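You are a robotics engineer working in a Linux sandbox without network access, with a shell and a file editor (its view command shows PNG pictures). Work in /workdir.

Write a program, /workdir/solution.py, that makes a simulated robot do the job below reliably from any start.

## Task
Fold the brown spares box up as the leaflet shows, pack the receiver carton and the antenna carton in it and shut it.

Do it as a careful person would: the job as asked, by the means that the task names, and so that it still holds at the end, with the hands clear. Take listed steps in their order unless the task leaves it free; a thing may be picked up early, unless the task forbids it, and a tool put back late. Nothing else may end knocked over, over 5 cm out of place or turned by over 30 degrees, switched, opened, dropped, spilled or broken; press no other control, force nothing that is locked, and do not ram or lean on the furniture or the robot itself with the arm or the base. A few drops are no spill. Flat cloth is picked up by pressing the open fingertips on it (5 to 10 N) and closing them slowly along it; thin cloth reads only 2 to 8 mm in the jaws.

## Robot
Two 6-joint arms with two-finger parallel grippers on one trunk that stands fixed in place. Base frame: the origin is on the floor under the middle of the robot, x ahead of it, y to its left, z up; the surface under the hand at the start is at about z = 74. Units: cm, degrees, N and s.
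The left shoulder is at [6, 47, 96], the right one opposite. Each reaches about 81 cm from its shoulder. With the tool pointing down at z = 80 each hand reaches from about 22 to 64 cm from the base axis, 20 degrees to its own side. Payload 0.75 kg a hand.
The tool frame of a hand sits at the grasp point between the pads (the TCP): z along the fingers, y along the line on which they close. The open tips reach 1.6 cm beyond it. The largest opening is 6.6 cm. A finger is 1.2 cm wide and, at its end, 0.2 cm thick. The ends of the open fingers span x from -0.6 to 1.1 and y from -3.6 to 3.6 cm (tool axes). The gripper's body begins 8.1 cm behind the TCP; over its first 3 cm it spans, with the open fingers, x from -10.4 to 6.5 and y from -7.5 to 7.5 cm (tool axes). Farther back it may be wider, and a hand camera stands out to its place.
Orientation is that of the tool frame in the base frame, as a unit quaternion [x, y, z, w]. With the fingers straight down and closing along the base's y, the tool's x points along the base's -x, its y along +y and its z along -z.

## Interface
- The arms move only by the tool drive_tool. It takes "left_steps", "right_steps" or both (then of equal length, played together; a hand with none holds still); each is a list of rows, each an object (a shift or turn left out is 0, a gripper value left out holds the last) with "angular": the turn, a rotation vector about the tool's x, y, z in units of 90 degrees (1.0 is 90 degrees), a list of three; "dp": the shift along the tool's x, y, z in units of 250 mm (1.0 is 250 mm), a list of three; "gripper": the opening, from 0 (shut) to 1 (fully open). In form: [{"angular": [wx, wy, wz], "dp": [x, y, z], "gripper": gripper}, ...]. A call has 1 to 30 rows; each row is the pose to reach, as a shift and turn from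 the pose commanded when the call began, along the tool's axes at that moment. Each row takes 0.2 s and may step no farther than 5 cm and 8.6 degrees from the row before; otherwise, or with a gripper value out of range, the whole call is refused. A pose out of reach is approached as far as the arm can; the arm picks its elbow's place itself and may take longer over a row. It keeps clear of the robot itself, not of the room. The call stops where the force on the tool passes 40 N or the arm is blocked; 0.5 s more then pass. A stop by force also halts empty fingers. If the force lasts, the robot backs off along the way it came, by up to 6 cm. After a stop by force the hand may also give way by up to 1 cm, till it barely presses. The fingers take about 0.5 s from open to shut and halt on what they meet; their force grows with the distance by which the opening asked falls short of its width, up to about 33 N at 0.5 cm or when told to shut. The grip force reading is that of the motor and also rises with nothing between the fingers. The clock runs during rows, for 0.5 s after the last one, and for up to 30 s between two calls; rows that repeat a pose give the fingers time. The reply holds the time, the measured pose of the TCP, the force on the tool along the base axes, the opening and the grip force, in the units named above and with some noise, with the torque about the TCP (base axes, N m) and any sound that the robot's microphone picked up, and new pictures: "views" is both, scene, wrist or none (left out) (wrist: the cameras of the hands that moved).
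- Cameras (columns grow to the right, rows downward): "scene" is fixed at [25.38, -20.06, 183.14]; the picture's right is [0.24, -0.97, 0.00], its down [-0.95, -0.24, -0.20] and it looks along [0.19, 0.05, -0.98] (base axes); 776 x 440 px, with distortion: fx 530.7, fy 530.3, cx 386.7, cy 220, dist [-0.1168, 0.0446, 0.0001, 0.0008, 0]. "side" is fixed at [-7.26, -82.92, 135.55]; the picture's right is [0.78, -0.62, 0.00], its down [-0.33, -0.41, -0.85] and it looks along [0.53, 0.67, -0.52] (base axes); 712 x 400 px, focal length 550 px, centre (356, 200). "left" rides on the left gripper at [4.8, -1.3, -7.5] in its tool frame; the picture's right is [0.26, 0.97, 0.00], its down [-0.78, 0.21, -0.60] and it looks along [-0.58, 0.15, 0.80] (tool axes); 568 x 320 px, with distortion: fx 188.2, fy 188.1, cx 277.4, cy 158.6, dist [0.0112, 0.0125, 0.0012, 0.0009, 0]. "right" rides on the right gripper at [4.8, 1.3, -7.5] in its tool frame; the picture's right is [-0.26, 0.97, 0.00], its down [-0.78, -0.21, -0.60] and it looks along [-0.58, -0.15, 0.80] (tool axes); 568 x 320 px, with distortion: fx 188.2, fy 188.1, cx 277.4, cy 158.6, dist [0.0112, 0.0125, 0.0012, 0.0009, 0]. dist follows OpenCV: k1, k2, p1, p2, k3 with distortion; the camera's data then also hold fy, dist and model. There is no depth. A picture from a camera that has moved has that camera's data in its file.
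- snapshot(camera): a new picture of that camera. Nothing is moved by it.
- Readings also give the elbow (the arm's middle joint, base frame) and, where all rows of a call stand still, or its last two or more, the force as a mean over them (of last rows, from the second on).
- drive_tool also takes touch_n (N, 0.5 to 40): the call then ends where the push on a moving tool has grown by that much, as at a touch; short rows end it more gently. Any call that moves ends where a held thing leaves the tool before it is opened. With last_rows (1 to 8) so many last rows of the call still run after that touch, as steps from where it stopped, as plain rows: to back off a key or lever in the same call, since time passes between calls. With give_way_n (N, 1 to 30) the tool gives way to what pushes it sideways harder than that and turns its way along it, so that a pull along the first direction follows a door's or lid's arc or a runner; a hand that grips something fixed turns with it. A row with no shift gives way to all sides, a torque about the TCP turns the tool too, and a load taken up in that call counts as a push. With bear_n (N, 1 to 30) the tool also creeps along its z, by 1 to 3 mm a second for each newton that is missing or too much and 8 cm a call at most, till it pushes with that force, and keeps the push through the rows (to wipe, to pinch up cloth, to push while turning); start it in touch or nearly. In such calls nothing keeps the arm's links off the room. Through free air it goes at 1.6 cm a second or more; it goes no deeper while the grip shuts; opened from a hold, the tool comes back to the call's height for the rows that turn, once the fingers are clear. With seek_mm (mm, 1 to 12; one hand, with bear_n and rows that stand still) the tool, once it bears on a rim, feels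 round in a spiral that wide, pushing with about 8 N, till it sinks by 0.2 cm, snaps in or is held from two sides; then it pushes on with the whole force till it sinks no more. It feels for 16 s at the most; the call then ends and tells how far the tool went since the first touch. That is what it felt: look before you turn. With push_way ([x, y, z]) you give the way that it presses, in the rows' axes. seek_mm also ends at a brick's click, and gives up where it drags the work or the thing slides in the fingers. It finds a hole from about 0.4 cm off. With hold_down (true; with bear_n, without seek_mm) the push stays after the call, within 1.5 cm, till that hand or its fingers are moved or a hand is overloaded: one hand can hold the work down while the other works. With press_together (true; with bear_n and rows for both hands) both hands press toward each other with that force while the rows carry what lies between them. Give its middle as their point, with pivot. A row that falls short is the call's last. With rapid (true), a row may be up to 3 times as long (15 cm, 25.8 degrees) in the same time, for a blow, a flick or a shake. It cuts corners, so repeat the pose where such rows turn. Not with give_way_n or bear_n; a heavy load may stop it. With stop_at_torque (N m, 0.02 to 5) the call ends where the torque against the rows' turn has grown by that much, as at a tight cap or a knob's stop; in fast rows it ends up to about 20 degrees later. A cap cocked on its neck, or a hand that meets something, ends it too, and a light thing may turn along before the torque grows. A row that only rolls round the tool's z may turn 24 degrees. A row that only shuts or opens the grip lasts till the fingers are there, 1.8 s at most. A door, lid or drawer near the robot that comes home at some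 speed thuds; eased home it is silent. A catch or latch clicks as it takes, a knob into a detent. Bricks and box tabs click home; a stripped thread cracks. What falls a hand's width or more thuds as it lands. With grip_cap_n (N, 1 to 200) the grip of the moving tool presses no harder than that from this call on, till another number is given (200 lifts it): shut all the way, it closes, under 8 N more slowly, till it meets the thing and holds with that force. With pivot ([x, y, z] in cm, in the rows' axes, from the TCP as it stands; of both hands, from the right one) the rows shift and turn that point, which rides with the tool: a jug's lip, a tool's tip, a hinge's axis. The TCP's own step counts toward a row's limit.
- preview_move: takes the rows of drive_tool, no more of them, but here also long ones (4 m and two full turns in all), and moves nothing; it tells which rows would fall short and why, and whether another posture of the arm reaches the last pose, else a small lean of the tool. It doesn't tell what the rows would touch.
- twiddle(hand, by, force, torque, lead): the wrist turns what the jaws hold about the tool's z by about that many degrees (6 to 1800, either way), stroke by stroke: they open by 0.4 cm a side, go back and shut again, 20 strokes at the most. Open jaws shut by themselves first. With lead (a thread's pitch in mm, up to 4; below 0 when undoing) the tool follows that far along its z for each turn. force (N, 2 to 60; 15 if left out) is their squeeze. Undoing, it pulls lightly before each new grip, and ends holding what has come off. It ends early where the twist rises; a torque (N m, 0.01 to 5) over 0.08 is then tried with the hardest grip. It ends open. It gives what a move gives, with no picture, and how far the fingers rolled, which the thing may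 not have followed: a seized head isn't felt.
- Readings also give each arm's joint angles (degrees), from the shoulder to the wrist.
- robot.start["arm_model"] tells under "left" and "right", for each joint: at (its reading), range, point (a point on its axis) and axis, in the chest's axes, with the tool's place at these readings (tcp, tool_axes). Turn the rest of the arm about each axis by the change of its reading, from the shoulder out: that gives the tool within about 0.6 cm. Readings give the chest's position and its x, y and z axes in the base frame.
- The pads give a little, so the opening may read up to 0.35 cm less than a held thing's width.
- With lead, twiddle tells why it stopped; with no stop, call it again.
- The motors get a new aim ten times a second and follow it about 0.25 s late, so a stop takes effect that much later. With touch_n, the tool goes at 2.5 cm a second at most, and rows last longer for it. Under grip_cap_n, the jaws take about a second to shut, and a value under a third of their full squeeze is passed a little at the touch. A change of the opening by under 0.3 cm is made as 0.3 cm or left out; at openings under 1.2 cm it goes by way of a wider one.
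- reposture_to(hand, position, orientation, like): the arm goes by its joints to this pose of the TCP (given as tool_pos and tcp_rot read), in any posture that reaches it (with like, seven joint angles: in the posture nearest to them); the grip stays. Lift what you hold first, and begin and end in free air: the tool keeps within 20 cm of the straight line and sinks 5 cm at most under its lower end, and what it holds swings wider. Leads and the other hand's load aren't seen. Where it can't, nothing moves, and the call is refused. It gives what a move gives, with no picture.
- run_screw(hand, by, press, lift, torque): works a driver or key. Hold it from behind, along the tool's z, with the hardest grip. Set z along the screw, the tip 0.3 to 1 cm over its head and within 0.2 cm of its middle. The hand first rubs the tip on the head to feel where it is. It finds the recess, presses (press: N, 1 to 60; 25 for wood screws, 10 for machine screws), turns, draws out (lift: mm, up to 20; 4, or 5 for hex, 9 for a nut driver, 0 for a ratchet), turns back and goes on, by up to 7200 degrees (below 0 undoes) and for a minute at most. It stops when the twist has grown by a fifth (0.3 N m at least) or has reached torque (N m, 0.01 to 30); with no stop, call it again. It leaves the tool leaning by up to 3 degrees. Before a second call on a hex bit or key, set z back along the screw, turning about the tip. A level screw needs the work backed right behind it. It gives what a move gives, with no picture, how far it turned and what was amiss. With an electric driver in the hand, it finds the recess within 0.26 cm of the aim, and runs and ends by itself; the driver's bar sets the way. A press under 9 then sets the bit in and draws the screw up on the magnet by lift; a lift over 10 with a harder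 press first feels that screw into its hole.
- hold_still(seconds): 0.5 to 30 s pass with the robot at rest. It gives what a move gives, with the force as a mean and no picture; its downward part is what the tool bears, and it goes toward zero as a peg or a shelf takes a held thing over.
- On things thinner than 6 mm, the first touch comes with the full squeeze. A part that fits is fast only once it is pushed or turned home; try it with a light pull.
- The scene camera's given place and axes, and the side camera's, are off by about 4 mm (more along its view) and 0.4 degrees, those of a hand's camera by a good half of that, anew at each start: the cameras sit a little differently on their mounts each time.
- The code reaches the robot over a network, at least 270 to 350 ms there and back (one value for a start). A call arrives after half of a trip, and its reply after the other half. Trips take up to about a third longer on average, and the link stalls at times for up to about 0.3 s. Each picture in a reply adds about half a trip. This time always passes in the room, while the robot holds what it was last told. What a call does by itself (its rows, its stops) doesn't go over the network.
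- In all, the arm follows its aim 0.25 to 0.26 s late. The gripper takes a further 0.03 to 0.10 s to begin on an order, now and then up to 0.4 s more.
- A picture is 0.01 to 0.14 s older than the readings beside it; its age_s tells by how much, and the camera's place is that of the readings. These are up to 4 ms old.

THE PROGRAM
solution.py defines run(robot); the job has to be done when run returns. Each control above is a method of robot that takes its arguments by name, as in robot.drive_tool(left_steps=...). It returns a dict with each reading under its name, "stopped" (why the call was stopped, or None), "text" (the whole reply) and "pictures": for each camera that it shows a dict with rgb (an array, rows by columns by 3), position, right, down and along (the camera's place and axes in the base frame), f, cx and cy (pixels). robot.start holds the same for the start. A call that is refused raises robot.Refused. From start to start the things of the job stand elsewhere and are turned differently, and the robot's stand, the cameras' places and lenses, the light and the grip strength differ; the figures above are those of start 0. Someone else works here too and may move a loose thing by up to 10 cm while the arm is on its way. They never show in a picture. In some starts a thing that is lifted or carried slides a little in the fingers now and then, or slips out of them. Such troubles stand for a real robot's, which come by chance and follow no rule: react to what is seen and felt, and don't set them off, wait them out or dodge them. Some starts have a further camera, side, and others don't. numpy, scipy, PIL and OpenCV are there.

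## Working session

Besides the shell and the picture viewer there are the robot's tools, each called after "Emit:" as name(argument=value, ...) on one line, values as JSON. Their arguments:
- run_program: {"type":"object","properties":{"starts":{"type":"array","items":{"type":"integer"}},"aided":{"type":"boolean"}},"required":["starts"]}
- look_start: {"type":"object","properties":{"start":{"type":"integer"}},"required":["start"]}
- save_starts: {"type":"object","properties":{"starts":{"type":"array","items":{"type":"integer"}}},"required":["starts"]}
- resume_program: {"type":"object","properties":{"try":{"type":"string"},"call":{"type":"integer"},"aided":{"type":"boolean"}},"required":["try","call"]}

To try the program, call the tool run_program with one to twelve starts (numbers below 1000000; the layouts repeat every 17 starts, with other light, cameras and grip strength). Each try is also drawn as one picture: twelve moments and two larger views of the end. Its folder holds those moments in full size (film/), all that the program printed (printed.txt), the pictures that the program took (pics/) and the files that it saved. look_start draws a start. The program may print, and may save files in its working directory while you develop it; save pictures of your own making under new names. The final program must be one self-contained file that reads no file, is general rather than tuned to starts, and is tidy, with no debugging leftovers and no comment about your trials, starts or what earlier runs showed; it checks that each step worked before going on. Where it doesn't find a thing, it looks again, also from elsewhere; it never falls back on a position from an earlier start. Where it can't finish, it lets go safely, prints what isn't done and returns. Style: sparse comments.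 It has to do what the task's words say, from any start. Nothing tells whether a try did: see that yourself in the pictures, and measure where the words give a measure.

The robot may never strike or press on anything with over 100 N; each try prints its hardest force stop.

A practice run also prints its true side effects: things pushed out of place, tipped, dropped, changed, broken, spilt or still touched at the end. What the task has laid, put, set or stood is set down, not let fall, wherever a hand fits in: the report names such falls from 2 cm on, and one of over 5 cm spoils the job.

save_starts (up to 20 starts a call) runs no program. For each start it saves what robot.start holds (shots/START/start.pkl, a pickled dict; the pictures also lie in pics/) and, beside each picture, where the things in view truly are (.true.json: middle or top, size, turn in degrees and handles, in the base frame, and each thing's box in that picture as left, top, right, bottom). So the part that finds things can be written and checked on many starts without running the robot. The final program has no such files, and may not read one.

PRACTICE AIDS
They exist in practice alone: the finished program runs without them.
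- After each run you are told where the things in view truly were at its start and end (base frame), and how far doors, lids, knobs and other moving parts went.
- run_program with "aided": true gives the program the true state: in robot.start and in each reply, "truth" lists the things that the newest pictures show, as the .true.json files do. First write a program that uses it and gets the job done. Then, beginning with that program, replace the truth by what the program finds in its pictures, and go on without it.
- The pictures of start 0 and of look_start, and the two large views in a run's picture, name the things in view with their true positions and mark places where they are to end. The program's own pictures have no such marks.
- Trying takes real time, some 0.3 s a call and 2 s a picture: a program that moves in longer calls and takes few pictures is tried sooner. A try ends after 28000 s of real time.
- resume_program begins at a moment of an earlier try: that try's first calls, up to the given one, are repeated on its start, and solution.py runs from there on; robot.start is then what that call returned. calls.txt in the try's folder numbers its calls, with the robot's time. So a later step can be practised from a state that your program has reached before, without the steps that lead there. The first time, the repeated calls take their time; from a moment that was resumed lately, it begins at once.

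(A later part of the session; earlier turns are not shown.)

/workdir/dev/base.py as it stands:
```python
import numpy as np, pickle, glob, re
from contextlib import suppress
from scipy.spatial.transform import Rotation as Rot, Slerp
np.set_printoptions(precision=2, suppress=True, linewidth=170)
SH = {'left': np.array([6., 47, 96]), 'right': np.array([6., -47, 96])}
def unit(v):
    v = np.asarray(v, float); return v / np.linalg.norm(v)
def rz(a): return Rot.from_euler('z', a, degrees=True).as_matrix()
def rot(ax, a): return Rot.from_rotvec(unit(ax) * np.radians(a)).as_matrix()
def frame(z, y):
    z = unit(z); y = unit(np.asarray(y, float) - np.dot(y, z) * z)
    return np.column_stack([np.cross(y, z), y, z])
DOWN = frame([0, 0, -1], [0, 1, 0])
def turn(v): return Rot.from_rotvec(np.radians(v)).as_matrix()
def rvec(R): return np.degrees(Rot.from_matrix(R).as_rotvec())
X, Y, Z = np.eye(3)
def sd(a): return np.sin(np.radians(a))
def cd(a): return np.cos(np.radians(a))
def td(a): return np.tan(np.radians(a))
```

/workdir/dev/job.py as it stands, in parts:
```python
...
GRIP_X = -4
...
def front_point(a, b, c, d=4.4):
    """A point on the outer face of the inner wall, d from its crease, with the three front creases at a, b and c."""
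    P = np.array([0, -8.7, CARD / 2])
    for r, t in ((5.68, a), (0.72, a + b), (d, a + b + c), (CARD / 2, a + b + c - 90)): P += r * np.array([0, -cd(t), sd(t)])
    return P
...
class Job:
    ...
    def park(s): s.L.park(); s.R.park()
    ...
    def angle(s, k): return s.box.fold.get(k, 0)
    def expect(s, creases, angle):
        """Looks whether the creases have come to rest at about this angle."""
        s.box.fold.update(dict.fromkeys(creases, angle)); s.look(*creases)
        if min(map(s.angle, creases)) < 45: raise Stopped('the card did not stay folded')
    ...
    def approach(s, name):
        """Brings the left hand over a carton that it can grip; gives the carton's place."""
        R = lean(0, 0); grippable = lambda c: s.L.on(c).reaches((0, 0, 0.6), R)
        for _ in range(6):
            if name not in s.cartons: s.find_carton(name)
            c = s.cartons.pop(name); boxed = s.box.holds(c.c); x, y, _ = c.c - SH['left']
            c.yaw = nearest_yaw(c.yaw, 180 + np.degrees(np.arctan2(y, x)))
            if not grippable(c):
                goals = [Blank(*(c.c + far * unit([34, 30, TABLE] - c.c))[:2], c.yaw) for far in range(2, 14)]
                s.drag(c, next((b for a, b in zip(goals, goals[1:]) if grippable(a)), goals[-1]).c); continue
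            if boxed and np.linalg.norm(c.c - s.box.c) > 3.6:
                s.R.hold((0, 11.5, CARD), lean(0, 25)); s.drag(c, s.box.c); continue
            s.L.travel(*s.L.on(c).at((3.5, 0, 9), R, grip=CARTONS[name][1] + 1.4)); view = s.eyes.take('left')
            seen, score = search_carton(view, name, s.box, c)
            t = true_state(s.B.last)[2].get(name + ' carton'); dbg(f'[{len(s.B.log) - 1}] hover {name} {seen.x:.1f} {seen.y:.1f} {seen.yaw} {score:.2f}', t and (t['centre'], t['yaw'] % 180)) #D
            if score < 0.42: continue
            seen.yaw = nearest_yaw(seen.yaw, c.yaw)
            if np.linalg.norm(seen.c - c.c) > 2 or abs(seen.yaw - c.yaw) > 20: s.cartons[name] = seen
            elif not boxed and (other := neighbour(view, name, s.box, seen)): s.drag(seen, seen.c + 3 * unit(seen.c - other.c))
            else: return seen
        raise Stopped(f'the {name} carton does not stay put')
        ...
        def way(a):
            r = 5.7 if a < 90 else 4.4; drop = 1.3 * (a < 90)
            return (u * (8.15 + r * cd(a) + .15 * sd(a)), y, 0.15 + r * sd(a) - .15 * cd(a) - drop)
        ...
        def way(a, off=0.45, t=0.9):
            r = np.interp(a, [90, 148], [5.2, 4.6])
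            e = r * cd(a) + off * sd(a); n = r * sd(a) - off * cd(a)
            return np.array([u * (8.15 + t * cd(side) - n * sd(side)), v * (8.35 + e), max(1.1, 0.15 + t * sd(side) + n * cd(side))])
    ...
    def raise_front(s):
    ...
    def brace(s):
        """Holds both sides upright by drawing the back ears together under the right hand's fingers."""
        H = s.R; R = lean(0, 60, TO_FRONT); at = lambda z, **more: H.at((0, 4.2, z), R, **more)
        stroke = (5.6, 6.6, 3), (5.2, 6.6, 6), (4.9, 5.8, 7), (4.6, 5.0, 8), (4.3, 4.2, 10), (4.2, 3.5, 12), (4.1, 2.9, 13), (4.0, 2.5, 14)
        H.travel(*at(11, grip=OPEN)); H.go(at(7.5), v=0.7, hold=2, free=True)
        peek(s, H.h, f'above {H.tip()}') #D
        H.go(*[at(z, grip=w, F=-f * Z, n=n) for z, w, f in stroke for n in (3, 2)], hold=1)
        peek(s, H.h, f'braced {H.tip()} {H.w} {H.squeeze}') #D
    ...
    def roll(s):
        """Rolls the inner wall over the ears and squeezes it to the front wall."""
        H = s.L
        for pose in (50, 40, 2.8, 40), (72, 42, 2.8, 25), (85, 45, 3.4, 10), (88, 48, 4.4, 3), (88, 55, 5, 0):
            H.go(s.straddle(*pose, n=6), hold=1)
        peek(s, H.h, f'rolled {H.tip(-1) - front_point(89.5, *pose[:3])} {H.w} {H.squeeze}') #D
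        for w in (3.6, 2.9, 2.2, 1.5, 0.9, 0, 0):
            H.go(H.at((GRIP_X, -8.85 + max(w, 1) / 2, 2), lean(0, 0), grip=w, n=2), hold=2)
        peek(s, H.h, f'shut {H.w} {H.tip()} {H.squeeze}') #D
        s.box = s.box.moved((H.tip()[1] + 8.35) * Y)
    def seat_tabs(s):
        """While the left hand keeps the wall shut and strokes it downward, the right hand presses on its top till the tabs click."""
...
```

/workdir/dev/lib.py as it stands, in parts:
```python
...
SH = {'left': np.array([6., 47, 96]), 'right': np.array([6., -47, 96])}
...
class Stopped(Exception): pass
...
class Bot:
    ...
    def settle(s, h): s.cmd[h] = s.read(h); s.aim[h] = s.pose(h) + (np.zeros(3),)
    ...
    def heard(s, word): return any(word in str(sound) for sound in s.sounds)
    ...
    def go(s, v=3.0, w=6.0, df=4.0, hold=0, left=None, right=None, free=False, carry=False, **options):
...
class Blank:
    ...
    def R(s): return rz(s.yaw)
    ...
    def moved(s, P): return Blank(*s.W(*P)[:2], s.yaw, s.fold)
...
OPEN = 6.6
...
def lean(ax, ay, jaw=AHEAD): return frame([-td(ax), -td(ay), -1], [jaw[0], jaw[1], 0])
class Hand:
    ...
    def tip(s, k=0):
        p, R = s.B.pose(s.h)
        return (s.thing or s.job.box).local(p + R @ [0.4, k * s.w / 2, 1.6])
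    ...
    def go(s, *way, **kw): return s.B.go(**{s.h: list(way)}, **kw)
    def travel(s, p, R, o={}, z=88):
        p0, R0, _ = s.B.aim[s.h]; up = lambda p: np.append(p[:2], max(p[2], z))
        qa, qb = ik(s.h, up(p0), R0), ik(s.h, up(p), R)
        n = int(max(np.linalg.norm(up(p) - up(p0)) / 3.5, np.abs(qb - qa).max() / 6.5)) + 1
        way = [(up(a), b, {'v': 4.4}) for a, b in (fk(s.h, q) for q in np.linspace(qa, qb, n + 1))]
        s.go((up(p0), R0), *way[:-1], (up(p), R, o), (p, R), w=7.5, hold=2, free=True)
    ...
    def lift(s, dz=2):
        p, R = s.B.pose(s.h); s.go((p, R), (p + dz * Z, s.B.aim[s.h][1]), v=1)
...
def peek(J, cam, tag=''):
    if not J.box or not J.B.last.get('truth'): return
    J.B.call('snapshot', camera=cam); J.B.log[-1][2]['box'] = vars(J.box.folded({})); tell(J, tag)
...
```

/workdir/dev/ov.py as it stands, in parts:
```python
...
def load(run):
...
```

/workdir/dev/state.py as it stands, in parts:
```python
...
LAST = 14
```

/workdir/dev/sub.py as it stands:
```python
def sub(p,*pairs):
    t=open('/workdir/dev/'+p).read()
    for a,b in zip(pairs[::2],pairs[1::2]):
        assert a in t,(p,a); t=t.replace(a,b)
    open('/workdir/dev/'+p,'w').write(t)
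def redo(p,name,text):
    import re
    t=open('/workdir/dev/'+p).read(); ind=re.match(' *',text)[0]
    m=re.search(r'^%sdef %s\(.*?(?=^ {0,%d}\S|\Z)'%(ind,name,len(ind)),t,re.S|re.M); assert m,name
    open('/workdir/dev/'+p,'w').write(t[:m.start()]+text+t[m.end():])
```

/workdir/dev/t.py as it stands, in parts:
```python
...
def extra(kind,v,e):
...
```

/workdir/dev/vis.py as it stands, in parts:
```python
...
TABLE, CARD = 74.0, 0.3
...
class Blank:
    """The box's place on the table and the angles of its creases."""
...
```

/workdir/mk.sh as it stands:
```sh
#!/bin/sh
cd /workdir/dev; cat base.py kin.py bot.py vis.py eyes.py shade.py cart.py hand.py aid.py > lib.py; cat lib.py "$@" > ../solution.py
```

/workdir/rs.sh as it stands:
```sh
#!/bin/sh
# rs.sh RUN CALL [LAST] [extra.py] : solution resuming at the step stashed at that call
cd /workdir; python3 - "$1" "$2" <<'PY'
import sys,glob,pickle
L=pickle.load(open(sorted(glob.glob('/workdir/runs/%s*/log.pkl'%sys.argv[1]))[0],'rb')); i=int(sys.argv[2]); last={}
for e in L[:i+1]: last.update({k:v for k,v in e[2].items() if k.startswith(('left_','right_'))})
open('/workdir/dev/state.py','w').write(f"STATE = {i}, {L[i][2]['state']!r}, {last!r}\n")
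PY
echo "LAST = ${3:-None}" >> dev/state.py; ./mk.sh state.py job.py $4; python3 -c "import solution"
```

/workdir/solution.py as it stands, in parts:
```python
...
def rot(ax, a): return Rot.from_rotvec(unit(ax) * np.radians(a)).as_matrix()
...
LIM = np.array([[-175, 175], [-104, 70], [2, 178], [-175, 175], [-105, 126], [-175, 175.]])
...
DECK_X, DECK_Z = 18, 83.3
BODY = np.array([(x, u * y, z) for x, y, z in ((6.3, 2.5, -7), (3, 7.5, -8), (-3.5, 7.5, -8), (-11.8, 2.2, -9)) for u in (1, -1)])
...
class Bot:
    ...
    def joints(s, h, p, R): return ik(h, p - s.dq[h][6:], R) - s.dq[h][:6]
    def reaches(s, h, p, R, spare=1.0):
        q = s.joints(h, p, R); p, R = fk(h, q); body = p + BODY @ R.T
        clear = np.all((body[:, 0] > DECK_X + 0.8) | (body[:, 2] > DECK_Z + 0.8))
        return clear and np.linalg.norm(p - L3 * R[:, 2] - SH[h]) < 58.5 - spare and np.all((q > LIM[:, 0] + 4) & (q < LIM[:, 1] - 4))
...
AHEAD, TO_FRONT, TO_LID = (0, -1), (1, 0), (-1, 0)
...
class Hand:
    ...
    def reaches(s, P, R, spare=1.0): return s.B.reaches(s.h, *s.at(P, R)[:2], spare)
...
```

```bash
cd /workdir; python3 dev/brief.py 074_start303 'roll the front' | cut -c1-260 | head -60; grep -h "shut [0-9]" runs/07[2-4]*/dbg.txt | cut -c1-200
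```

```text
#### /workdir/runs/074_start303
== [366] roll the front wall over
[378] up ENf=85 EFf=85 fro=77 inn=29
[381] rest ENf=81 EFf=78 fro=37 inn=17
[388] braced [-0.18 4.07 4.07] 2.38 0.1 SN=92 SF=91 ENf=88 ENb=80 EFf=88 fro=31
[391] up ENf=90 EFf=90 fro=90 top=6 inn=23
  left the tool
[398] rolled [-4.37 -0.01 0.31] 4.0 2.2 top=94 inn=46
  left the tool
[406] shut 1.96 [-3.81 -8.06 1.93] 17.4 ENb=78 EFb=74 top=86 inn=80
[414] landed [ 4.72 -8.1 6.21] [-3.91 -8.6 2.07] (38.8,1.1,179) d(0.1,-0.6,0) t1 SN=88 SF=88 top=73 inn=100
[417] pressed [ 4.7 -8.08 6.12] [2.2, 7.4, 20.6] [-3.83 -8.59 1.44] [0.2, -0.4, 14.7] 8.5 (38.7,1.1,180) d(0.2,-0.6,1) 
[419] squeezed 1.43 21.0 (38.7,1.1,180) d(0.2,-0.6,1) 
[422] pressed [ 4.7 -8.06 6.12] [2.2, 10.6, 25.7] [-3.8 -8.58 0.82] [0.3, -1.1, 14.4] 8.2 (38.7,1.1,180) d(0.2,-0.6,1) 
[424] squeezed 1.43 21.0 (38.7,1.1,180) d(0.2,-0.6,1) 
[427] pressed [ 4.7 -8.04 6.12] [2.1, 1.7, 29.8] [-3.78 -8.52 0.34] [1.1, -0.3, 16.9] 8.4 (38.7,1.0,180) d(0.2,-0.5,1) 
[429] squeezed 1.46 20.6 (38.7,1.0,180) d(0.2,-0.5,1) 
[432] pressed [ 4.7 -8.02 6.11] [2.2, 3.5, 31.0] [-3.79 -8.52 0.33] [-4.5, 5.6, 20.3] 8.9 (38.7,1.0,180) d(0.2,-0.5,1) 
[434] squeezed 1.4 20.6 (38.7,1.0,180) d(0.2,-0.5,1) 
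[443] open 4.98 [-4.1 -6.93 1.53] 0.3 (39.0,1.0,179) d(-0.1,-0.5,0) fro=86 top=55 inn=77
!! [444] the tabs did not click
[445] (38.8,1.5,179) d(0.1,-1.0,0) t4 inn=74 bac=-2
[450] look 0.63 (38.8,1.4,179) d(0.4,-1.5,0) ENf=83 fro=52 top=50 inn=61
  believed {'SF': 90, 'SN': 80, 'inn': 90, 'ENb': 79, 'EFb': 90, 'ENf': 79, 'EFf': 79, 'fro': 40, 'top': 25}
!! [450] the inner wall is bent out of shape
[451] (38.8,1.4,179) d(0.4,-1.5,0) 
[452] look 0.76 (38.8,1.4,179) d(0.4,-1.5,0) 
  believed {'SF': 90, 'SN': 80, 'inn': 90, 'ENb': 79, 'EFb': 90, 'ENf': 79, 'EFf': 79, 'fro': 40, 'top': 25}
!! [452] the inner wall is bent out of shape
[453] (38.8,1.4,179) d(0.4,-1.5,0) 
[454] look 0.76 (38.8,1.4,179) d(0.4,-1.5,0) 
  believed {'SF': 90, 'SN': 80, 'inn': 90, 'ENb': 79, 'EFb': 90, 'ENf': 79, 'EFf': 79, 'fro': 40, 'top': 25}
!! [454] the inner wall is bent out of shape
[455] (38.8,1.4,179) d(0.4,-1.5,0) 
[388] shut 1.6 [-3.89 -7.96  2.13] 21.9 | (38.9,0.2,182) d(-0.2,-0.3,-0) SN=89 SF=90 ENf=90 ENb=79 EFf=90 EFb=79 fro=89 top=78 inn=91
[417] shut 0.84 [-4.03 -8.27  1.89] 30.8 | (39.1,0.8,174) d(-0.2,0.3,-0) SN=88 SF=88 ENf=90 ENb=78 EFf=90 EFb=77 fro=90 top=74 inn=106
[389] shut 0.86 [-3.78 -8.41  2.03] 16.8 | (38.8,0.5,175) d(-0.1,-0.2,0) SN=89 SF=89 ENf=90 ENb=77 EFf=90 EFb=76 fro=90 top=80 inn=101
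[407] shut 0.81 [-3.94 -8.25  1.89] 26.6 | (39.5,0.0,175) d(-0.5,-0.2,-0) SN=91 SF=91 ENf=90 ENb=80 EFf=90 EFb=78 fro=90 top=66 inn=114
[396] shut 1.9 [-3.73 -7.88  2.08] 20.2 | (39.4,0.1,179) d(-0.8,-0.0,1) SN=90 SF=90 ENf=90 ENb=82 EFf=90 EFb=75 fro=89 top=85 inn=81
[445] shut 0.86 [-4.18 -8.29  2.14] 13.4 | (39.0,0.0,177) d(-0.1,0.4,-1) SN=90 SF=89 ENf=90 ENb=79 EFf=90 EFb=79 fro=90 top=70 inn=110
[406] shut 1.96 [-3.81 -8.06  1.93] 17.4 | (38.7,1.1,180) d(0.2,-0.3,1) SN=90 SF=90 ENf=90 ENb=78 EFf=90 EFb=74 fro=89 top=86 inn=80
[379] shut 1.89 [-3.91 -7.92  2.23] 21.4 | (38.8,0.3,174) d(0.4,0.2,0) SN=90 SF=90 ENf=90 ENb=82 EFf=90 EFb=76 fro=89 top=84 inn=81
[406] shut 1.38 [-3.85 -7.94  2.09] 22.1 | (39.2,0.8,174) d(-0.4,-0.2,-1) SN=90 SF=90 ENf=90 ENb=78 EFf=90 EFb=76 fro=89 top=73 inn=100
[379] shut 0.81 [-3.95 -8.3   2.01] 33.3 | (38.9,1.2,175) d(-0.4,-0.0,-1) SN=88 SF=88 ENf=90 ENb=78 EFf=90 EFb=75 fro=90 top=73 inn=107
[421] shut 1.84 [-4.22 -7.99  2.16] 23.9 | (39.3,0.8,178) d(-0.6,-0.5,0) SN=90 SF=91 ENf=90 ENb=77 EFf=90 EFb=79 fro=89 top=85 inn=81
[435] shut 0.83 [-4.06 -8.17  2.03] 33.2 | (39.3,0.5,177) d(-0.1,-0.0,-1) SN=92 SF=91 ENf=90 ENb=82 EFf=90 EFb=80 fro=90 top=70 inn=110
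```

```bash
cd /workdir; cat dev/sub.py; python3 - <<'EOF'
import sys; sys.path.insert(0,'/workdir/dev')
from sub import *
redo('job.py','front','''    def stand_front(s):
        """Pushes the front wall upright against the ears, and bends the inner wall over them."""
        H = s.L; R = lean(0, -42); way = lambda *angles, **more: H.at(front_point(*angles, 2.8) + GRIP_X * X, R, -1, **more)
        if s.angle('inner') > 45:
            s.brace(); H.travel(*H.at((GRIP_X, -17, 7), R, 1, grip=OPEN))
            H.go(*[H.at((GRIP_X, y, 3.5), R, 1) for y in (-14, -8.85)], v=.8, hold=1, free=True)
        else:
            s.raise_front(); s.brace()
            H.go(way(30, 0, 14, grip=0), way(42, 0, 14), way(55, 3, 18), way(62, 4, 20, grip=6, n=8), way(75, 6, 24, w=6), way(89, 9, 28, w=6), v=.8, hold=1, free=True)
            H.go(way(90, 25, 36, n=6), hold=1)
        peek(s, H.h, 'up') #D
        s.box.fold.update(front=50, top=45, inner=70)
    def front(s):
        H = s.L
        if not s.B.heard('click'):
            s.stand_front(); s.roll()
            if not s.B.heard('click'): s.seat_tabs()
            s.R.lift(6); s.R.park()
            for w in (2, 3, 5): H.go(H.at((GRIP_X, -9.4 + w / 2, 1.5), lean(0, 0), grip=w, n=2), hold=1)
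            peek(s, H.h, f'open {H.w} {H.tip()} {H.squeeze}') #D
            H.lift(8)
        if not s.B.heard('click'): raise Stopped('the tabs did not click')
        s.box.fold.update({('side', u): 89 for u in (1, -1)}, front=90, top=88, inner=92)
        s.box.fold.update({('ear', u, -1): 90 for u in (1, -1)}); s.expect(['front'], 90)
''')
sub('job.py','''        s.box = s.box.moved((H.tip()[1] + 8.35) * Y)
''','''        for _ in range(6):
            if H.w < 1.1: break
            at = lambda w, tilt, **more: H.at((GRIP_X, -8.85 + w / 2, 1.4), lean(0, tilt), **more); w = H.w
            H.go(at(w + 0.6, 4, grip=w + 0.6, n=2), hold=2); H.go(at(w, 4, grip=0), hold=4)
            peek(s, H.h, f'  regripped {H.w} {H.tip()} {H.squeeze}') #D
            H.go(at(H.w, -2, n=4), hold=2)
            peek(s, H.h, f'  rocked {H.w} {H.tip()} {H.squeeze}') #D
        H.go(H.at((GRIP_X, -8.85 + max(H.w, 1) / 2, 2), lean(0, 0), grip=0, w=1, n=2), hold=2)
        peek(s, H.h, f'flush {H.w} {H.tip()} {H.squeeze}') #D
        s.box = s.box.moved((H.tip()[1] + 8.35) * Y)
''')
EOF
./rs.sh 074_start303 366 11; grep -n "def roll" -A22 dev/job.py
```

```text
def sub(p,*pairs):
    t=open('/workdir/dev/'+p).read()
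    for a,b in zip(pairs[::2],pairs[1::2]):
        assert a in t,(p,a); t=t.replace(a,b)
    open('/workdir/dev/'+p,'w').write(t)
def redo(p,name,text):
    import re
    t=open('/workdir/dev/'+p).read(); ind=re.match(' *',text)[0]
    m=re.search(r'^%sdef %s\(.*?(?=^ {0,%d}\S|\Z)'%(ind,name,len(ind)),t,re.S|re.M); assert m,name
    open('/workdir/dev/'+p,'w').write(t[:m.start()]+text+t[m.end():])
304:    def roll(s):
305-        """Rolls the inner wall over the ears and squeezes it to the front wall."""
306-        H = s.L
307-        for pose in (50, 40, 2.8, 40), (72, 42, 2.8, 25), (85, 45, 3.4, 10), (88, 48, 4.4, 3), (88, 55, 5, 0):
308-            H.go(s.straddle(*pose, n=6), hold=1)
309-        peek(s, H.h, f'rolled {H.tip(-1) - front_point(89.5, *pose[:3])} {H.w} {H.squeeze}') #D
310-        for w in (3.6, 2.9, 2.2, 1.5, 0.9, 0, 0):
311-            H.go(H.at((GRIP_X, -8.85 + max(w, 1) / 2, 2), lean(0, 0), grip=w, n=2), hold=2)
312-        peek(s, H.h, f'shut {H.w} {H.tip()} {H.squeeze}') #D
313-        for _ in range(6):
314-            if H.w < 1.1: break
315-            at = lambda w, tilt, **more: H.at((GRIP_X, -8.85 + w / 2, 1.4), lean(0, tilt), **more); w = H.w
316-            H.go(at(w + 0.6, 4, grip=w + 0.6, n=2), hold=2); H.go(at(w, 4, grip=0), hold=4)
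317-            peek(s, H.h, f'  regripped {H.w} {H.tip()} {H.squeeze}') #D
318-            H.go(at(H.w, -2, n=4), hold=2)
319-            peek(s, H.h, f'  rocked {H.w} {H.tip()} {H.squeeze}') #D
320-        H.go(H.at((GRIP_X, -8.85 + max(H.w, 1) / 2, 2), lean(0, 0), grip=0, w=1, n=2), hold=2)
321-        peek(s, H.h, f'flush {H.w} {H.tip()} {H.squeeze}') #D
322-        s.box = s.box.moved((H.tip()[1] + 8.35) * Y)
323-    def seat_tabs(s):
324-        """While the left hand keeps the wall shut and strokes it downward, the right hand presses on its top till the tabs click."""
325-        L, H = s.L, s.R.on(s.box); R = lean(36, 18, TO_FRONT); P = np.array([4.8, -8.1, 6.3])
326-        H.lift(5); H.travel(*H.at(P + Z - 8 * R[:, 2], R, grip=0)); H.land(P, R, force=8); P, Q = H.tip(), L.tip()
```

Emit:
resume_program(try="runs/074_start303", call=366, aided=true)

```text
start 303: the program ran to its end; ended at 1034 s after 71 calls; force stops 0; side effects: none; picture: runs/075_start303/film.png
truly, at the start (base frame, cm): brown spares box middle [34.6, -10.9, 74.1], turned 158.0 degrees; receiver carton middle [28.8, 16.6, 74.8], turned 61.0 degrees; brown spares box inside top [34.5, -11.0, 74.3], turned 158.0 degrees; antenna carton middle [42.7, 17.2, 74.8], turned 126.0 degrees; brown spares box right side middle [24.4, -6.7, 74.1], turned to -0.0 degrees (shut 90.0, open 0.0); brown spares box back wall middle [30.2, -21.5, 74.1], turned to -0.0 degrees (shut 90.0, open 0.0); brown spares box left side middle [44.8, -15.0, 74.1], turned to -0.0 degrees (shut 90.0, open 0.0); brown spares box front wall middle [39.0, -0.2, 74.1], turned to -0.0 degrees (shut 90.0, open 0.0); brown spares box right front ear middle [28.7, 3.7, 74.1], turned to -0.0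 degrees (shut 90.0, open 0.0); brown spares box inner wall middle [41.4, 5.7, 74.1], turned to -0.0 degrees (shut 90.0, open 0.0); brown spares box right back ear middle [20.2, -17.1, 74.1], turned to 0.0 degrees (shut 90.0, open 0.0); brown spares box wall top middle [40.2, 2.8, 74.1], turned to -0.0 degrees (shut 90.0, open 0.0); brown spares box left back ear middle [40.5, -25.5, 74.1], turned to 0.0 degrees (shut 90.0, open 0.0); brown spares box left front ear middle [49.0, -4.6, 74.1], turned to -0.0 degrees (shut 90.0, open 0.0); brown spares box lid middle [26.1, -31.7, 74.1], turned to -0.0 degrees (shut 90.0, open 0.0); brown spares box right lid wing middle [16.8, -28.3, 74.1], turned to 0.0 degrees (shut 90.0, open 0.0)
truly, at the end (base frame, cm): brown spares box middle [39.1, 1.3, 74.1], turned 180.0 degrees; receiver carton middle [29.9, 53.1, 74.8], turned -179.0 degrees; brown spares box inside top [39.1, 1.1, 74.3], turned 180.0 degrees; antenna carton middle [29.3, 43.1, 74.8], turned -180.0 degrees; brown spares box lid flap middle [38.8, -31.8, 74.2], turned to 0.0 degrees (shut 90.0, open 0.0); grey cell spacer middle [49.0, 33.5, 75.0], turned -90.0 degrees; cell holder middle [51.0, 52.0, 79.4], turned -90.0 degrees; brown spares box right lid wing middle [29.0, -21.5, 74.2], turned to 0.4 degrees (shut 90.0, open 0.0); brown spares box lid middle [38.9, -21.3, 74.1], turned to 0.0 degrees (shut 90.0, open 0.0); brown spares box wall top middle [39.2, 9.6, 79.9], turned to 89.6 degrees (shut 90.0, open 0.0); blue pack lid middle [57.7, 33.5, 75.7], turned -90.0 degrees; brown spares box right front ear middle [33.9, 9.6, 77.0], turned to 89.6 degrees (shut 90.0, open 0.0); lithium cell middle [48.5, 68.7, 77.9], turned 90.0 degrees; gold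 thumb nut middle [59.2, 45.8, 74.6], turned -90.0 degrees; brown spares box front wall middle [39.2, 9.9, 77.0], turned to 89.5 degrees (shut 90.0, open 0.0); brown spares box left lid wing middle [48.9, -21.7, 74.2], turned to 0.1 degrees (shut 90.0, open 0.0)
truly, parts that move: brown spares box right side turns from 90 (shut) to 0 (open) degrees: -0 at the start, -0 to 135.1 on the way, 89.3 at the end; brown spares box back wall turns from 90 (shut) to 0 (open) degrees: -0 at the start, -0.1 to 0.7 on the way, -0 at the end; brown spares box left side turns from 90 (shut) to 0 (open) degrees: -0 at the start, -0 to 133 on the way, 89.3 at the end; brown spares box front wall turns from 90 (shut) to 0 (open) degrees: -0 at the start, -0.2 to 90.5 on the way, 89.5 at the end; brown spares box right front ear turns from 90 (shut) to 0 (open) degrees: -0 at the start, -1.5 to 149.6 on the way, 89.6 at the end; brown spares box inner wall turns from 90 (shut) to 0 (open) degrees: -0 at the start, -0 to 109.7 on the way, 89.7 at the end; brown spares box right back ear turns from 90 (shut) to 0 (open) degrees: 0 at the start, -1.5 to 144.7 on the way, 76.1 at the end; brown spares box wall top turns from 90 (shut) to 0 (open) degrees: -0 at the start, -0.1 to 98 on the way, 89.6 at the end
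```

```bash
cd /workdir; python3 dev/brief.py 075_start303 | cut -c1-220 | head -60
```

```text
#### /workdir/runs/075_start303
== [366] roll the front wall over
[378] up SN=74 SF=73 ENf=86 ENb=78 EFf=86 EFb=78 fro=79 top=8 inn=28
[381] rest ENf=81 EFf=78 fro=38 inn=17
[388] braced [-0.3 4.2 4.08] 2.38 0.1 SN=92 SF=92 ENf=88 EFf=88 fro=32
[392] up ENf=90 EFf=90 fro=90 top=23 inn=34
  left the tool
[399] rolled [-4.29 0.02 0.3 ] 4.14 0.6 top=98 inn=40
[407] shut 1.93 [-3.93 -8.22 1.81] 19.9 (39.0,1.3,179) d(-0.1,-0.5,0) ENb=77 EFb=72 top=83 inn=83
[410] regripped 1.88 [-4.6 -8.31 1.56] 18.3 (39.3,1.4,178) d(-0.4,-0.6,-1) ENb=75 EFb=74 top=75 inn=94
[412] rocked 0.87 [-4.61 -8.5 1.53] 21.1 (39.3,1.1,178) d(-0.4,-0.3,-1) top=70 inn=110
[414] flush 0.84 [-4.16 -8.71 1.7 ] 20.8 (39.0,1.3,179) d(-0.1,-0.5,0) t1 EFb=73 top=72 inn=108
[422] landed [ 4.58 -8.22 6.48] [-4.33 -8.16 2.08] 
  [424] NOTE ['heard: click, click']
[425] pressed [ 4.5 -8.06 6.17] [2.2, 7.4, 18.7] [-4.22 -8.28 1.09] [1.1, -3.4, 12.1] 8.2 top=90 inn=90
[434] open 4.98 [-4.15 -7.12 1.46] 0.1 
[437] look 0.96 fro:90 (39.1,1.3,180) 
```

```bash
cd /workdir; grep -h "heard" runs/0[5-7]*/dbg.txt | sed 's/.*NOTE//' | sort | uniq -c | sort -rn | head; grep -n "== \[" runs/074_start303/dbg.txt | tail -3; python3 - <<'EOF'
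import pickle,glob
L=pickle.load(open('/workdir/runs/074_start303/log.pkl','rb')); print(len(L)); print([(i,e[0]) for i,e in enumerate(L)][440:])
EOF
sed -n 440,460p runs/074_start303/calls.txt | cut -c1-150
```

```text
     32  ['heard: click, click']
67:== [319] fold the back ears in
72:== [343] fold the front ears in
77:== [366] roll the front wall over
456
[(440, 'drive_tool'), (441, 'drive_tool'), (442, 'drive_tool'), (443, 'snapshot'), (444, 'drive_tool'), (445, 'snapshot'), (446, 'drive_tool'), (447, 'drive_tool'), (448, 'drive_tool'), (449, 'drive_tool'), (450, 'snapshot'), (451, 'snapshot'), (452, 'snapshot'), (453, 'snapshot'), (454, 'snapshot'), (455, 'snapshot')]
440 1039.7 s drive_tool
441 1041.1 s drive_tool
442 1043.0 s drive_tool
443 1043.3 s snapshot
444 1046.1 s drive_tool
445 1046.4 s snapshot
446 1048.3 s drive_tool
447 1049.8 s drive_tool
448 1051.5 s drive_tool
449 1055.9 s drive_tool
450 1056.2 s snapshot
451 1064.2 s snapshot
452 1064.7 s snapshot
453 1069.0 s snapshot
454 1069.4 s snapshot
455 1074.1 s snapshot
```

```bash
cd /workdir; cat > dev/rs2.sh <<'EOF'
#!/bin/sh
# rs2.sh RUN STATECALL CALL LAST extra.py : resume at CALL with the state stashed at STATECALL
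cd /workdir; python3 - "$1" "$2" "$3" <<'PY'
import sys,glob,pickle
L=pickle.load(open(sorted(glob.glob('/workdir/runs/%s*/log.pkl'%sys.argv[1]))[0],'rb')); j=int(sys.argv[2]); i=int(sys.argv[3]); last={}
for e in L[:i+1]: last.update({k:v for k,v in e[2].items() if k.startswith(('left_','right_'))})
open('/workdir/dev/state.py','w').write(f"STATE = {i}, {L[j][2]['state']!r}, {last!r}\n")
PY
echo "LAST = $4" >> dev/state.py; ./mk.sh state.py job.py $5; python3 -c "import solution"
EOF
chmod +x dev/rs2.sh; cat > dev/x_sprung.py <<'EOF'
_front = Job.front
def front(s):
    if s.tries == 0:
        for h in SH: s.B.settle(h)
        s.box.fold.update(front=50, top=45, inner=70); raise Stopped('test')
    _front(s)
Job.front = front
EOF
dev/rs2.sh 074_start303 366 444 11 x_sprung.py
```

```text
(no output)
```

Emit:
resume_program(try="runs/074_start303", call=444, aided=true)

```text
start 303: the program ran to its end; ended at 1169 s after 55 calls; force stops 0; side effects: none; picture: runs/076_start303/film.png
truly, at the start (base frame, cm): brown spares box middle [34.6, -10.9, 74.1], turned 158.0 degrees; receiver carton middle [28.8, 16.6, 74.8], turned 61.0 degrees; brown spares box inside top [34.5, -11.0, 74.3], turned 158.0 degrees; antenna carton middle [42.7, 17.2, 74.8], turned 126.0 degrees; brown spares box right side middle [24.4, -6.7, 74.1], turned to -0.0 degrees (shut 90.0, open 0.0); brown spares box back wall middle [30.2, -21.5, 74.1], turned to -0.0 degrees (shut 90.0, open 0.0); brown spares box left side middle [44.8, -15.0, 74.1], turned to -0.0 degrees (shut 90.0, open 0.0); brown spares box front wall middle [39.0, -0.2, 74.1], turned to -0.0 degrees (shut 90.0, open 0.0); brown spares box right front ear middle [28.7, 3.7, 74.1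], turned to -0.0 degrees (shut 90.0, open 0.0); brown spares box inner wall middle [41.4, 5.7, 74.1], turned to -0.0 degrees (shut 90.0, open 0.0); brown spares box right back ear middle [20.2, -17.1, 74.1], turned to 0.0 degrees (shut 90.0, open 0.0); brown spares box wall top middle [40.2, 2.8, 74.1], turned to -0.0 degrees (shut 90.0, open 0.0); brown spares box left back ear middle [40.5, -25.5, 74.1], turned to 0.0 degrees (shut 90.0, open 0.0); brown spares box left front ear middle [49.0, -4.6, 74.1], turned to -0.0 degrees (shut 90.0, open 0.0); brown spares box lid middle [26.1, -31.7, 74.1], turned to -0.0 degrees (shut 90.0, open 0.0); brown spares box right lid wing middle [16.8, -28.3, 74.1], turned to 0.0 degrees (shut 90.0, open 0.0)
truly, at the end (base frame, cm): brown spares box middle [39.0, 1.2, 74.1], turned 179.0 degrees; receiver carton middle [29.9, 53.1, 74.8], turned -179.0 degrees; brown spares box inside top [39.0, 1.1, 74.3], turned 179.0 degrees; antenna carton middle [29.3, 43.1, 74.8], turned -180.0 degrees; brown spares box lid flap middle [38.5, -31.8, 74.2], turned to 1.0 degrees (shut 90.0, open 0.0); grey cell spacer middle [49.0, 33.5, 75.0], turned -90.0 degrees; cell holder middle [51.0, 52.0, 79.4], turned -90.0 degrees; brown spares box right lid wing middle [28.7, -21.5, 74.2], turned to 0.1 degrees (shut 90.0, open 0.0); brown spares box lid middle [38.6, -21.3, 74.2], turned to -0.1 degrees (shut 90.0, open 0.0); blue pack lid middle [57.7, 33.5, 75.7], turned -90.0 degrees; brown spares box wall top middle [39.1, 9.6, 79.9], turned to 89.7 degrees (shut 90.0, open 0.0); lithium cell middle [48.5, 68.7, 77.9], turned 90.0 degrees; gold thumb nut middle [59.2, 45.8, 74.6], turned -90.0 degrees; brown spares box front wall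 middle [39.1, 9.9, 77.0], turned to 89.5 degrees (shut 90.0, open 0.0); brown spares box left lid wing middle [48.5, -21.8, 74.2], turned to 0.7 degrees (shut 90.0, open 0.0); brown spares box inner wall middle [39.1, 9.2, 77.0], turned to 89.6 degrees (shut 90.0, open 0.0)
truly, parts that move: brown spares box right side turns from 90 (shut) to 0 (open) degrees: -0 at the start, -0 to 92 on the way, 89.3 at the end; brown spares box back wall turns from 90 (shut) to 0 (open) degrees: -0 at the start, -2 to 0.8 on the way, 0.1 at the end; brown spares box left side turns from 90 (shut) to 0 (open) degrees: -0 at the start, -0 to 91.9 on the way, 89.3 at the end; brown spares box front wall turns from 90 (shut) to 0 (open) degrees: -0 at the start, -0 to 90.5 on the way, 89.5 at the end; brown spares box right front ear turns from 90 (shut) to 0 (open) degrees: -0 at the start, -0 to 90.1 on the way, 89.6 at the end; brown spares box inner wall turns from 90 (shut) to 0 (open) degrees: -0 at the start, -0 to 110.3 on the way, 89.6 at the end; brown spares box right back ear turns from 90 (shut) to 0 (open) degrees: 0 at the start, 0 to 84.2 on the way, 78.1 at the end; brown spares box wall top turns from 90 (shut) to 0 (open) degrees: -0 at the start, -0 to 97.1 on the way, 89.7 at the end
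Trouble (roll the front wall over): test
```

```bash
cd /workdir; python3 dev/brief.py 076_start303 | cut -c1-220 | head -60
```

```text
#### /workdir/runs/076_start303
== [444] roll the front wall over
!! [444] test
[445] (38.8,1.5,179) d(0.1,-0.7,0) t4 SN=87 SF=87 ENf=89 ENb=78 EFf=89 EFb=74 fro=85 top=54 inn=74 bac=-2
[450] look 0.80 ENf=83 fro=52 top=50 inn=60
  believed {'SF': 80, 'SN': 80, 'inn': 70, 'ENb': 79, 'EFb': 79, 'ENf': 79, 'EFf': 79, 'fro': 50, 'top': 45}
[454] above [-0.22 4.16 7.59] SN=82 SF=83 EFf=82
[457] braced [0.36 3.62 4.31] 2.49 1.3 SN=92 ENf=89 fro=49
[460] up EFf=90 fro=80 top=47 inn=58
  left the tool
[466] rolled [-4.2 -0.1 0.38] 4.06 1.7 SF=86 fro=89 top=53 inn=89
[474] shut 0.84 [-3.67 -8.25 1.72] 21.0 SN=89 SF=89 ENb=80 top=76 inn=104
[476] flush 0.84 [-3.68 -8.27 1.73] 21.2 
[484] landed [ 4.7 -8.07 6.25] [-3.81 -8.45 1.83] ENb=78
  [486] NOTE ['heard: click, click']
[487] pressed [ 4.64 -7.95 6.03] [1.6, 4.0, 20.0] [-3.7 -8.46 0.98] [1.3, -1.6, 11.4] 7.3 top=90 inn=90
[496] open 4.98 [-4.02 -6.91 1.54] 0.0 
[499] look 0.98 fro:90 (39.0,1.2,179) 
```

```bash
cd /workdir; ./mk.sh job.py; cp dev/job.py dev/job_076.py; cat dev/vis.py | head -60; cat > dev/t_wing.py <<'EOF'
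import sys; sys.path.insert(0,'/workdir')
from solution import *
class R: 
    start=dict(left_tool_pos=[27.69, 8.49, 105.57],left_tcp_rot=[0.001, 1.0, 0.01, -0.006],right_tool_pos=[35.21, -22.44, 100.69],right_tcp_rot=[-0.002, 1.0, -0.006, -0.008],left_grip_width=6.6,right_grip_width=6.6)
J=Job(R())
def test(edge,out,span,y0,xs):
  for jaw in TO_LID,TO_FRONT:
    print(jaw)
    for yaw in 174,177,180,183,186:
        row=[]
        for x in xs:
            J.box=Blank(x,y0,yaw); H=J.R
            o=np.array([*out,0.]); axis=np.cross(o,Z); w=min(span+.9,OPEN); start=np.array([*edge,CARD])-(w-.3)*o
            ori=lambda a: rot(axis,-np.degrees(.33/w)+a)@lean(0,0,jaw)
            s=''
            for a in 0,42:
                p,Rr=H.at(start+3*o,ori(a))[:2]; q=J.B.joints('right',p,Rr); body=p+BODY@Rr.T
                clear=np.all((body[:, 0] > DECK_X + 0.8) | (body[:, 2] > DECK_Z + 0.8))
                s+=('.' if H.reaches(start+3*o,ori(a),0) else 'D' if not clear else 'L' if not np.all((q > LIM[:, 0] + 4) & (q < LIM[:, 1] - 4)) else 'R')
            row.append(s)
        print(yaw,' '.join(row))
xs=np.arange(36.5,42,.5); print(xs)
print('wing'); test((12.6,24),(1,0),4.9,8,xs)
print('side'); test((13.85,4),(1,0),5.7,-8,xs)
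EOF
python3 dev/t_wing.py
```

```text
import cv2
from scipy.ndimage import map_coordinates
TABLE, CARD = 74.0, 0.3
def mirror(poly, u, v=1): return [(u * x, v * y) for x, y in poly]
def band(w0, y0, w1, y1): return [(w0, y0), (w1, y1), (-w1, y1), (-w0, y0)]
# Flat blank: name -> (parent, outline); an outline's last and first corner span its crease.
PANELS = {'base': (None, band(8.15, -8.7, 8.15, 8.65)),
          'front': ('base', band(8.15, -8.7, 8.15, -14.38)), 'top': ('front', band(7.75, -14.38, 7.75, -15.1)),
          'inner': ('top', band(7.75, -15.1, 7.5, -20.6)), 'back': ('base', band(8.15, 8.65, 8.15, 14.36)),
          'lid': ('back', band(7.7, 14.36, 7.7, 30.7)), 'flap': ('lid', band(7.2, 30.7, 6.1, 35.6))}
for u in (1, -1):
    PANELS['side', u] = 'base', mirror([(8.15, -8.35), (13.85, -8.35), (13.85, 8.35), (8.15, 8.35)], u)
    PANELS['wing', u] = 'lid', mirror([(7.7, 15.1), (9.7, 16.2), (11.4, 18.3), (12.6, 20.4), (12.6, 28.1), (7.7, 29.9)], u)
    for v in (1, -1):
        PANELS['ear', u, v] = ('side', u), mirror([(8.45, 8.35), (8.45, 14.3), (12.7, 14.3), (13.65, 12.3), (13.65, 8.35)], u, v)
def rim(poly):
    """Per edge of a convex outline: start, end and outward normal."""
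    a = np.array([(*c, 0.) for c in poly]); b = np.roll(a, -1, 0)
    n = np.cross(b - a, Z); n /= np.linalg.norm(n, axis=1)[:, None]
    return a, b, n * np.sign(np.sum(n * (a - a.mean(0)), 1))[:, None]
RIMS = {k: rim(poly) for k, (_, poly) in PANELS.items()}
def covers(k, Q, margin=0):
    a, _, n = RIMS[k]
    return np.all(Q @ n.T - np.sum(a * n, 1) < margin, -1)
def rim_points(k, step=0.6):
    """Place, direction and outward normal of points round a panel."""
    out = []
    for a, b, n in zip(*RIMS[k]):
        m = int(np.linalg.norm(b - a) / step)
        P = a + (b - a) * ((np.arange(m) + 0.5) / max(m, 1))[:, None]
        if k == 'inner' and n[1] < -0.9: P[(abs(P[:, 0]) > 2.9) & (abs(P[:, 0]) < 6), 1] -= 0.3
        out += [(p, unit(b - a), n) for p in P]
    return np.array(out).reshape(-1, 3, 3)
BORDERS = {k: rim_points(k) for k in PANELS}
class Blank:
    """The box's place on the table and the angles of its creases."""
    def __init__(s, x, y, yaw, fold=None): s.x, s.y, s.yaw, s.fold = x, y, yaw, dict(fold or {})
    @property
    def c(s): return np.array([s.x, s.y, TABLE])
    @property
    def R(s): return rz(s.yaw)
    def W(s, *p): return s.c + s.R @ np.array(p, float)
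    def local(s, P): return s.R.T @ (P - s.c)
    def holds(s, P, half=8):
        """Whether the tray stands and these places lie within it."""
        return (s.fold.get('front', 0) > 45) & (abs((P - s.c) @ s.R).max(-1) < half)
    def moved(s, P): return Blank(*s.W(*P)[:2], s.yaw, s.fold)
    def folded(s, fold): return Blank(s.x, s.y, s.yaw, {**s.fold, **fold})
    def frames(s):
        F = {'base': (s.R, s.c + CARD / 2 * Z)}
        for k, (parent, _) in PANELS.items():
            if parent:
                a, _, n = RIMS[k]; R, t = F[parent]
                H = rot(np.cross(Z, n[-1]), s.fold.get(k, 0))
                F[k] = R @ H, t + R @ (a[0] - H @ a[0])
        return F
    def depth(s, eye, P, F, skip=None):
        """For the rays from the eye through P: the nearest panel's distance, with P at 1."""
        best = np.full(len(P), np.inf)
        for k, (R, t) in F.items():
[36.5 37.  37.5 38.  38.5 39.  39.5 40.  40.5 41.  41.5]
wing
(-1, 0)
174 D. D. D. D. D. D. D. .. .. .. ..
177 D. D. D. D. .. .. .. .. .. .. ..
180 D. .. .. .. .. .. .. .. .. .. ..
183 .. .. .. .. .. .. .. .. .. .. ..
186 .. .. .. .. .. .. .. .. .. .. ..
(1, 0)
174 D. D. D. D. D. D. D. .. .. .. ..
177 D. D. D. D. .. .. .. .. .. .. ..
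180 D. .. .. .. .. .. .. .. .. .. ..
183 .. .. .. .. .. .. .. .. .. .. ..
186 .. .. .. .. .. .. .. .. .. .. ..
side
(-1, 0)
174 D. D. D. D. .. .. .. .. .. .. ..
177 D. D. D. .. .. .. .. .. .. .. ..
180 D. D. .. .. .. .. .. .. .. .. ..
183 D. D. .. .. .. .. .. .. .. .. ..
186 D. D. .. .. .. .. .. .. .. .. ..
(1, 0)
174 D. D. D. .. .. .. .. .. .. .. ..
177 D. D. D. .. .. .. .. .. .. .. ..
180 D. D. .. .. .. .. .. .. .. .. ..
183 D. D. .. .. .. .. .. .. .. .. ..
186 D. D. .. .. .. .. .. .. .. .. ..
```

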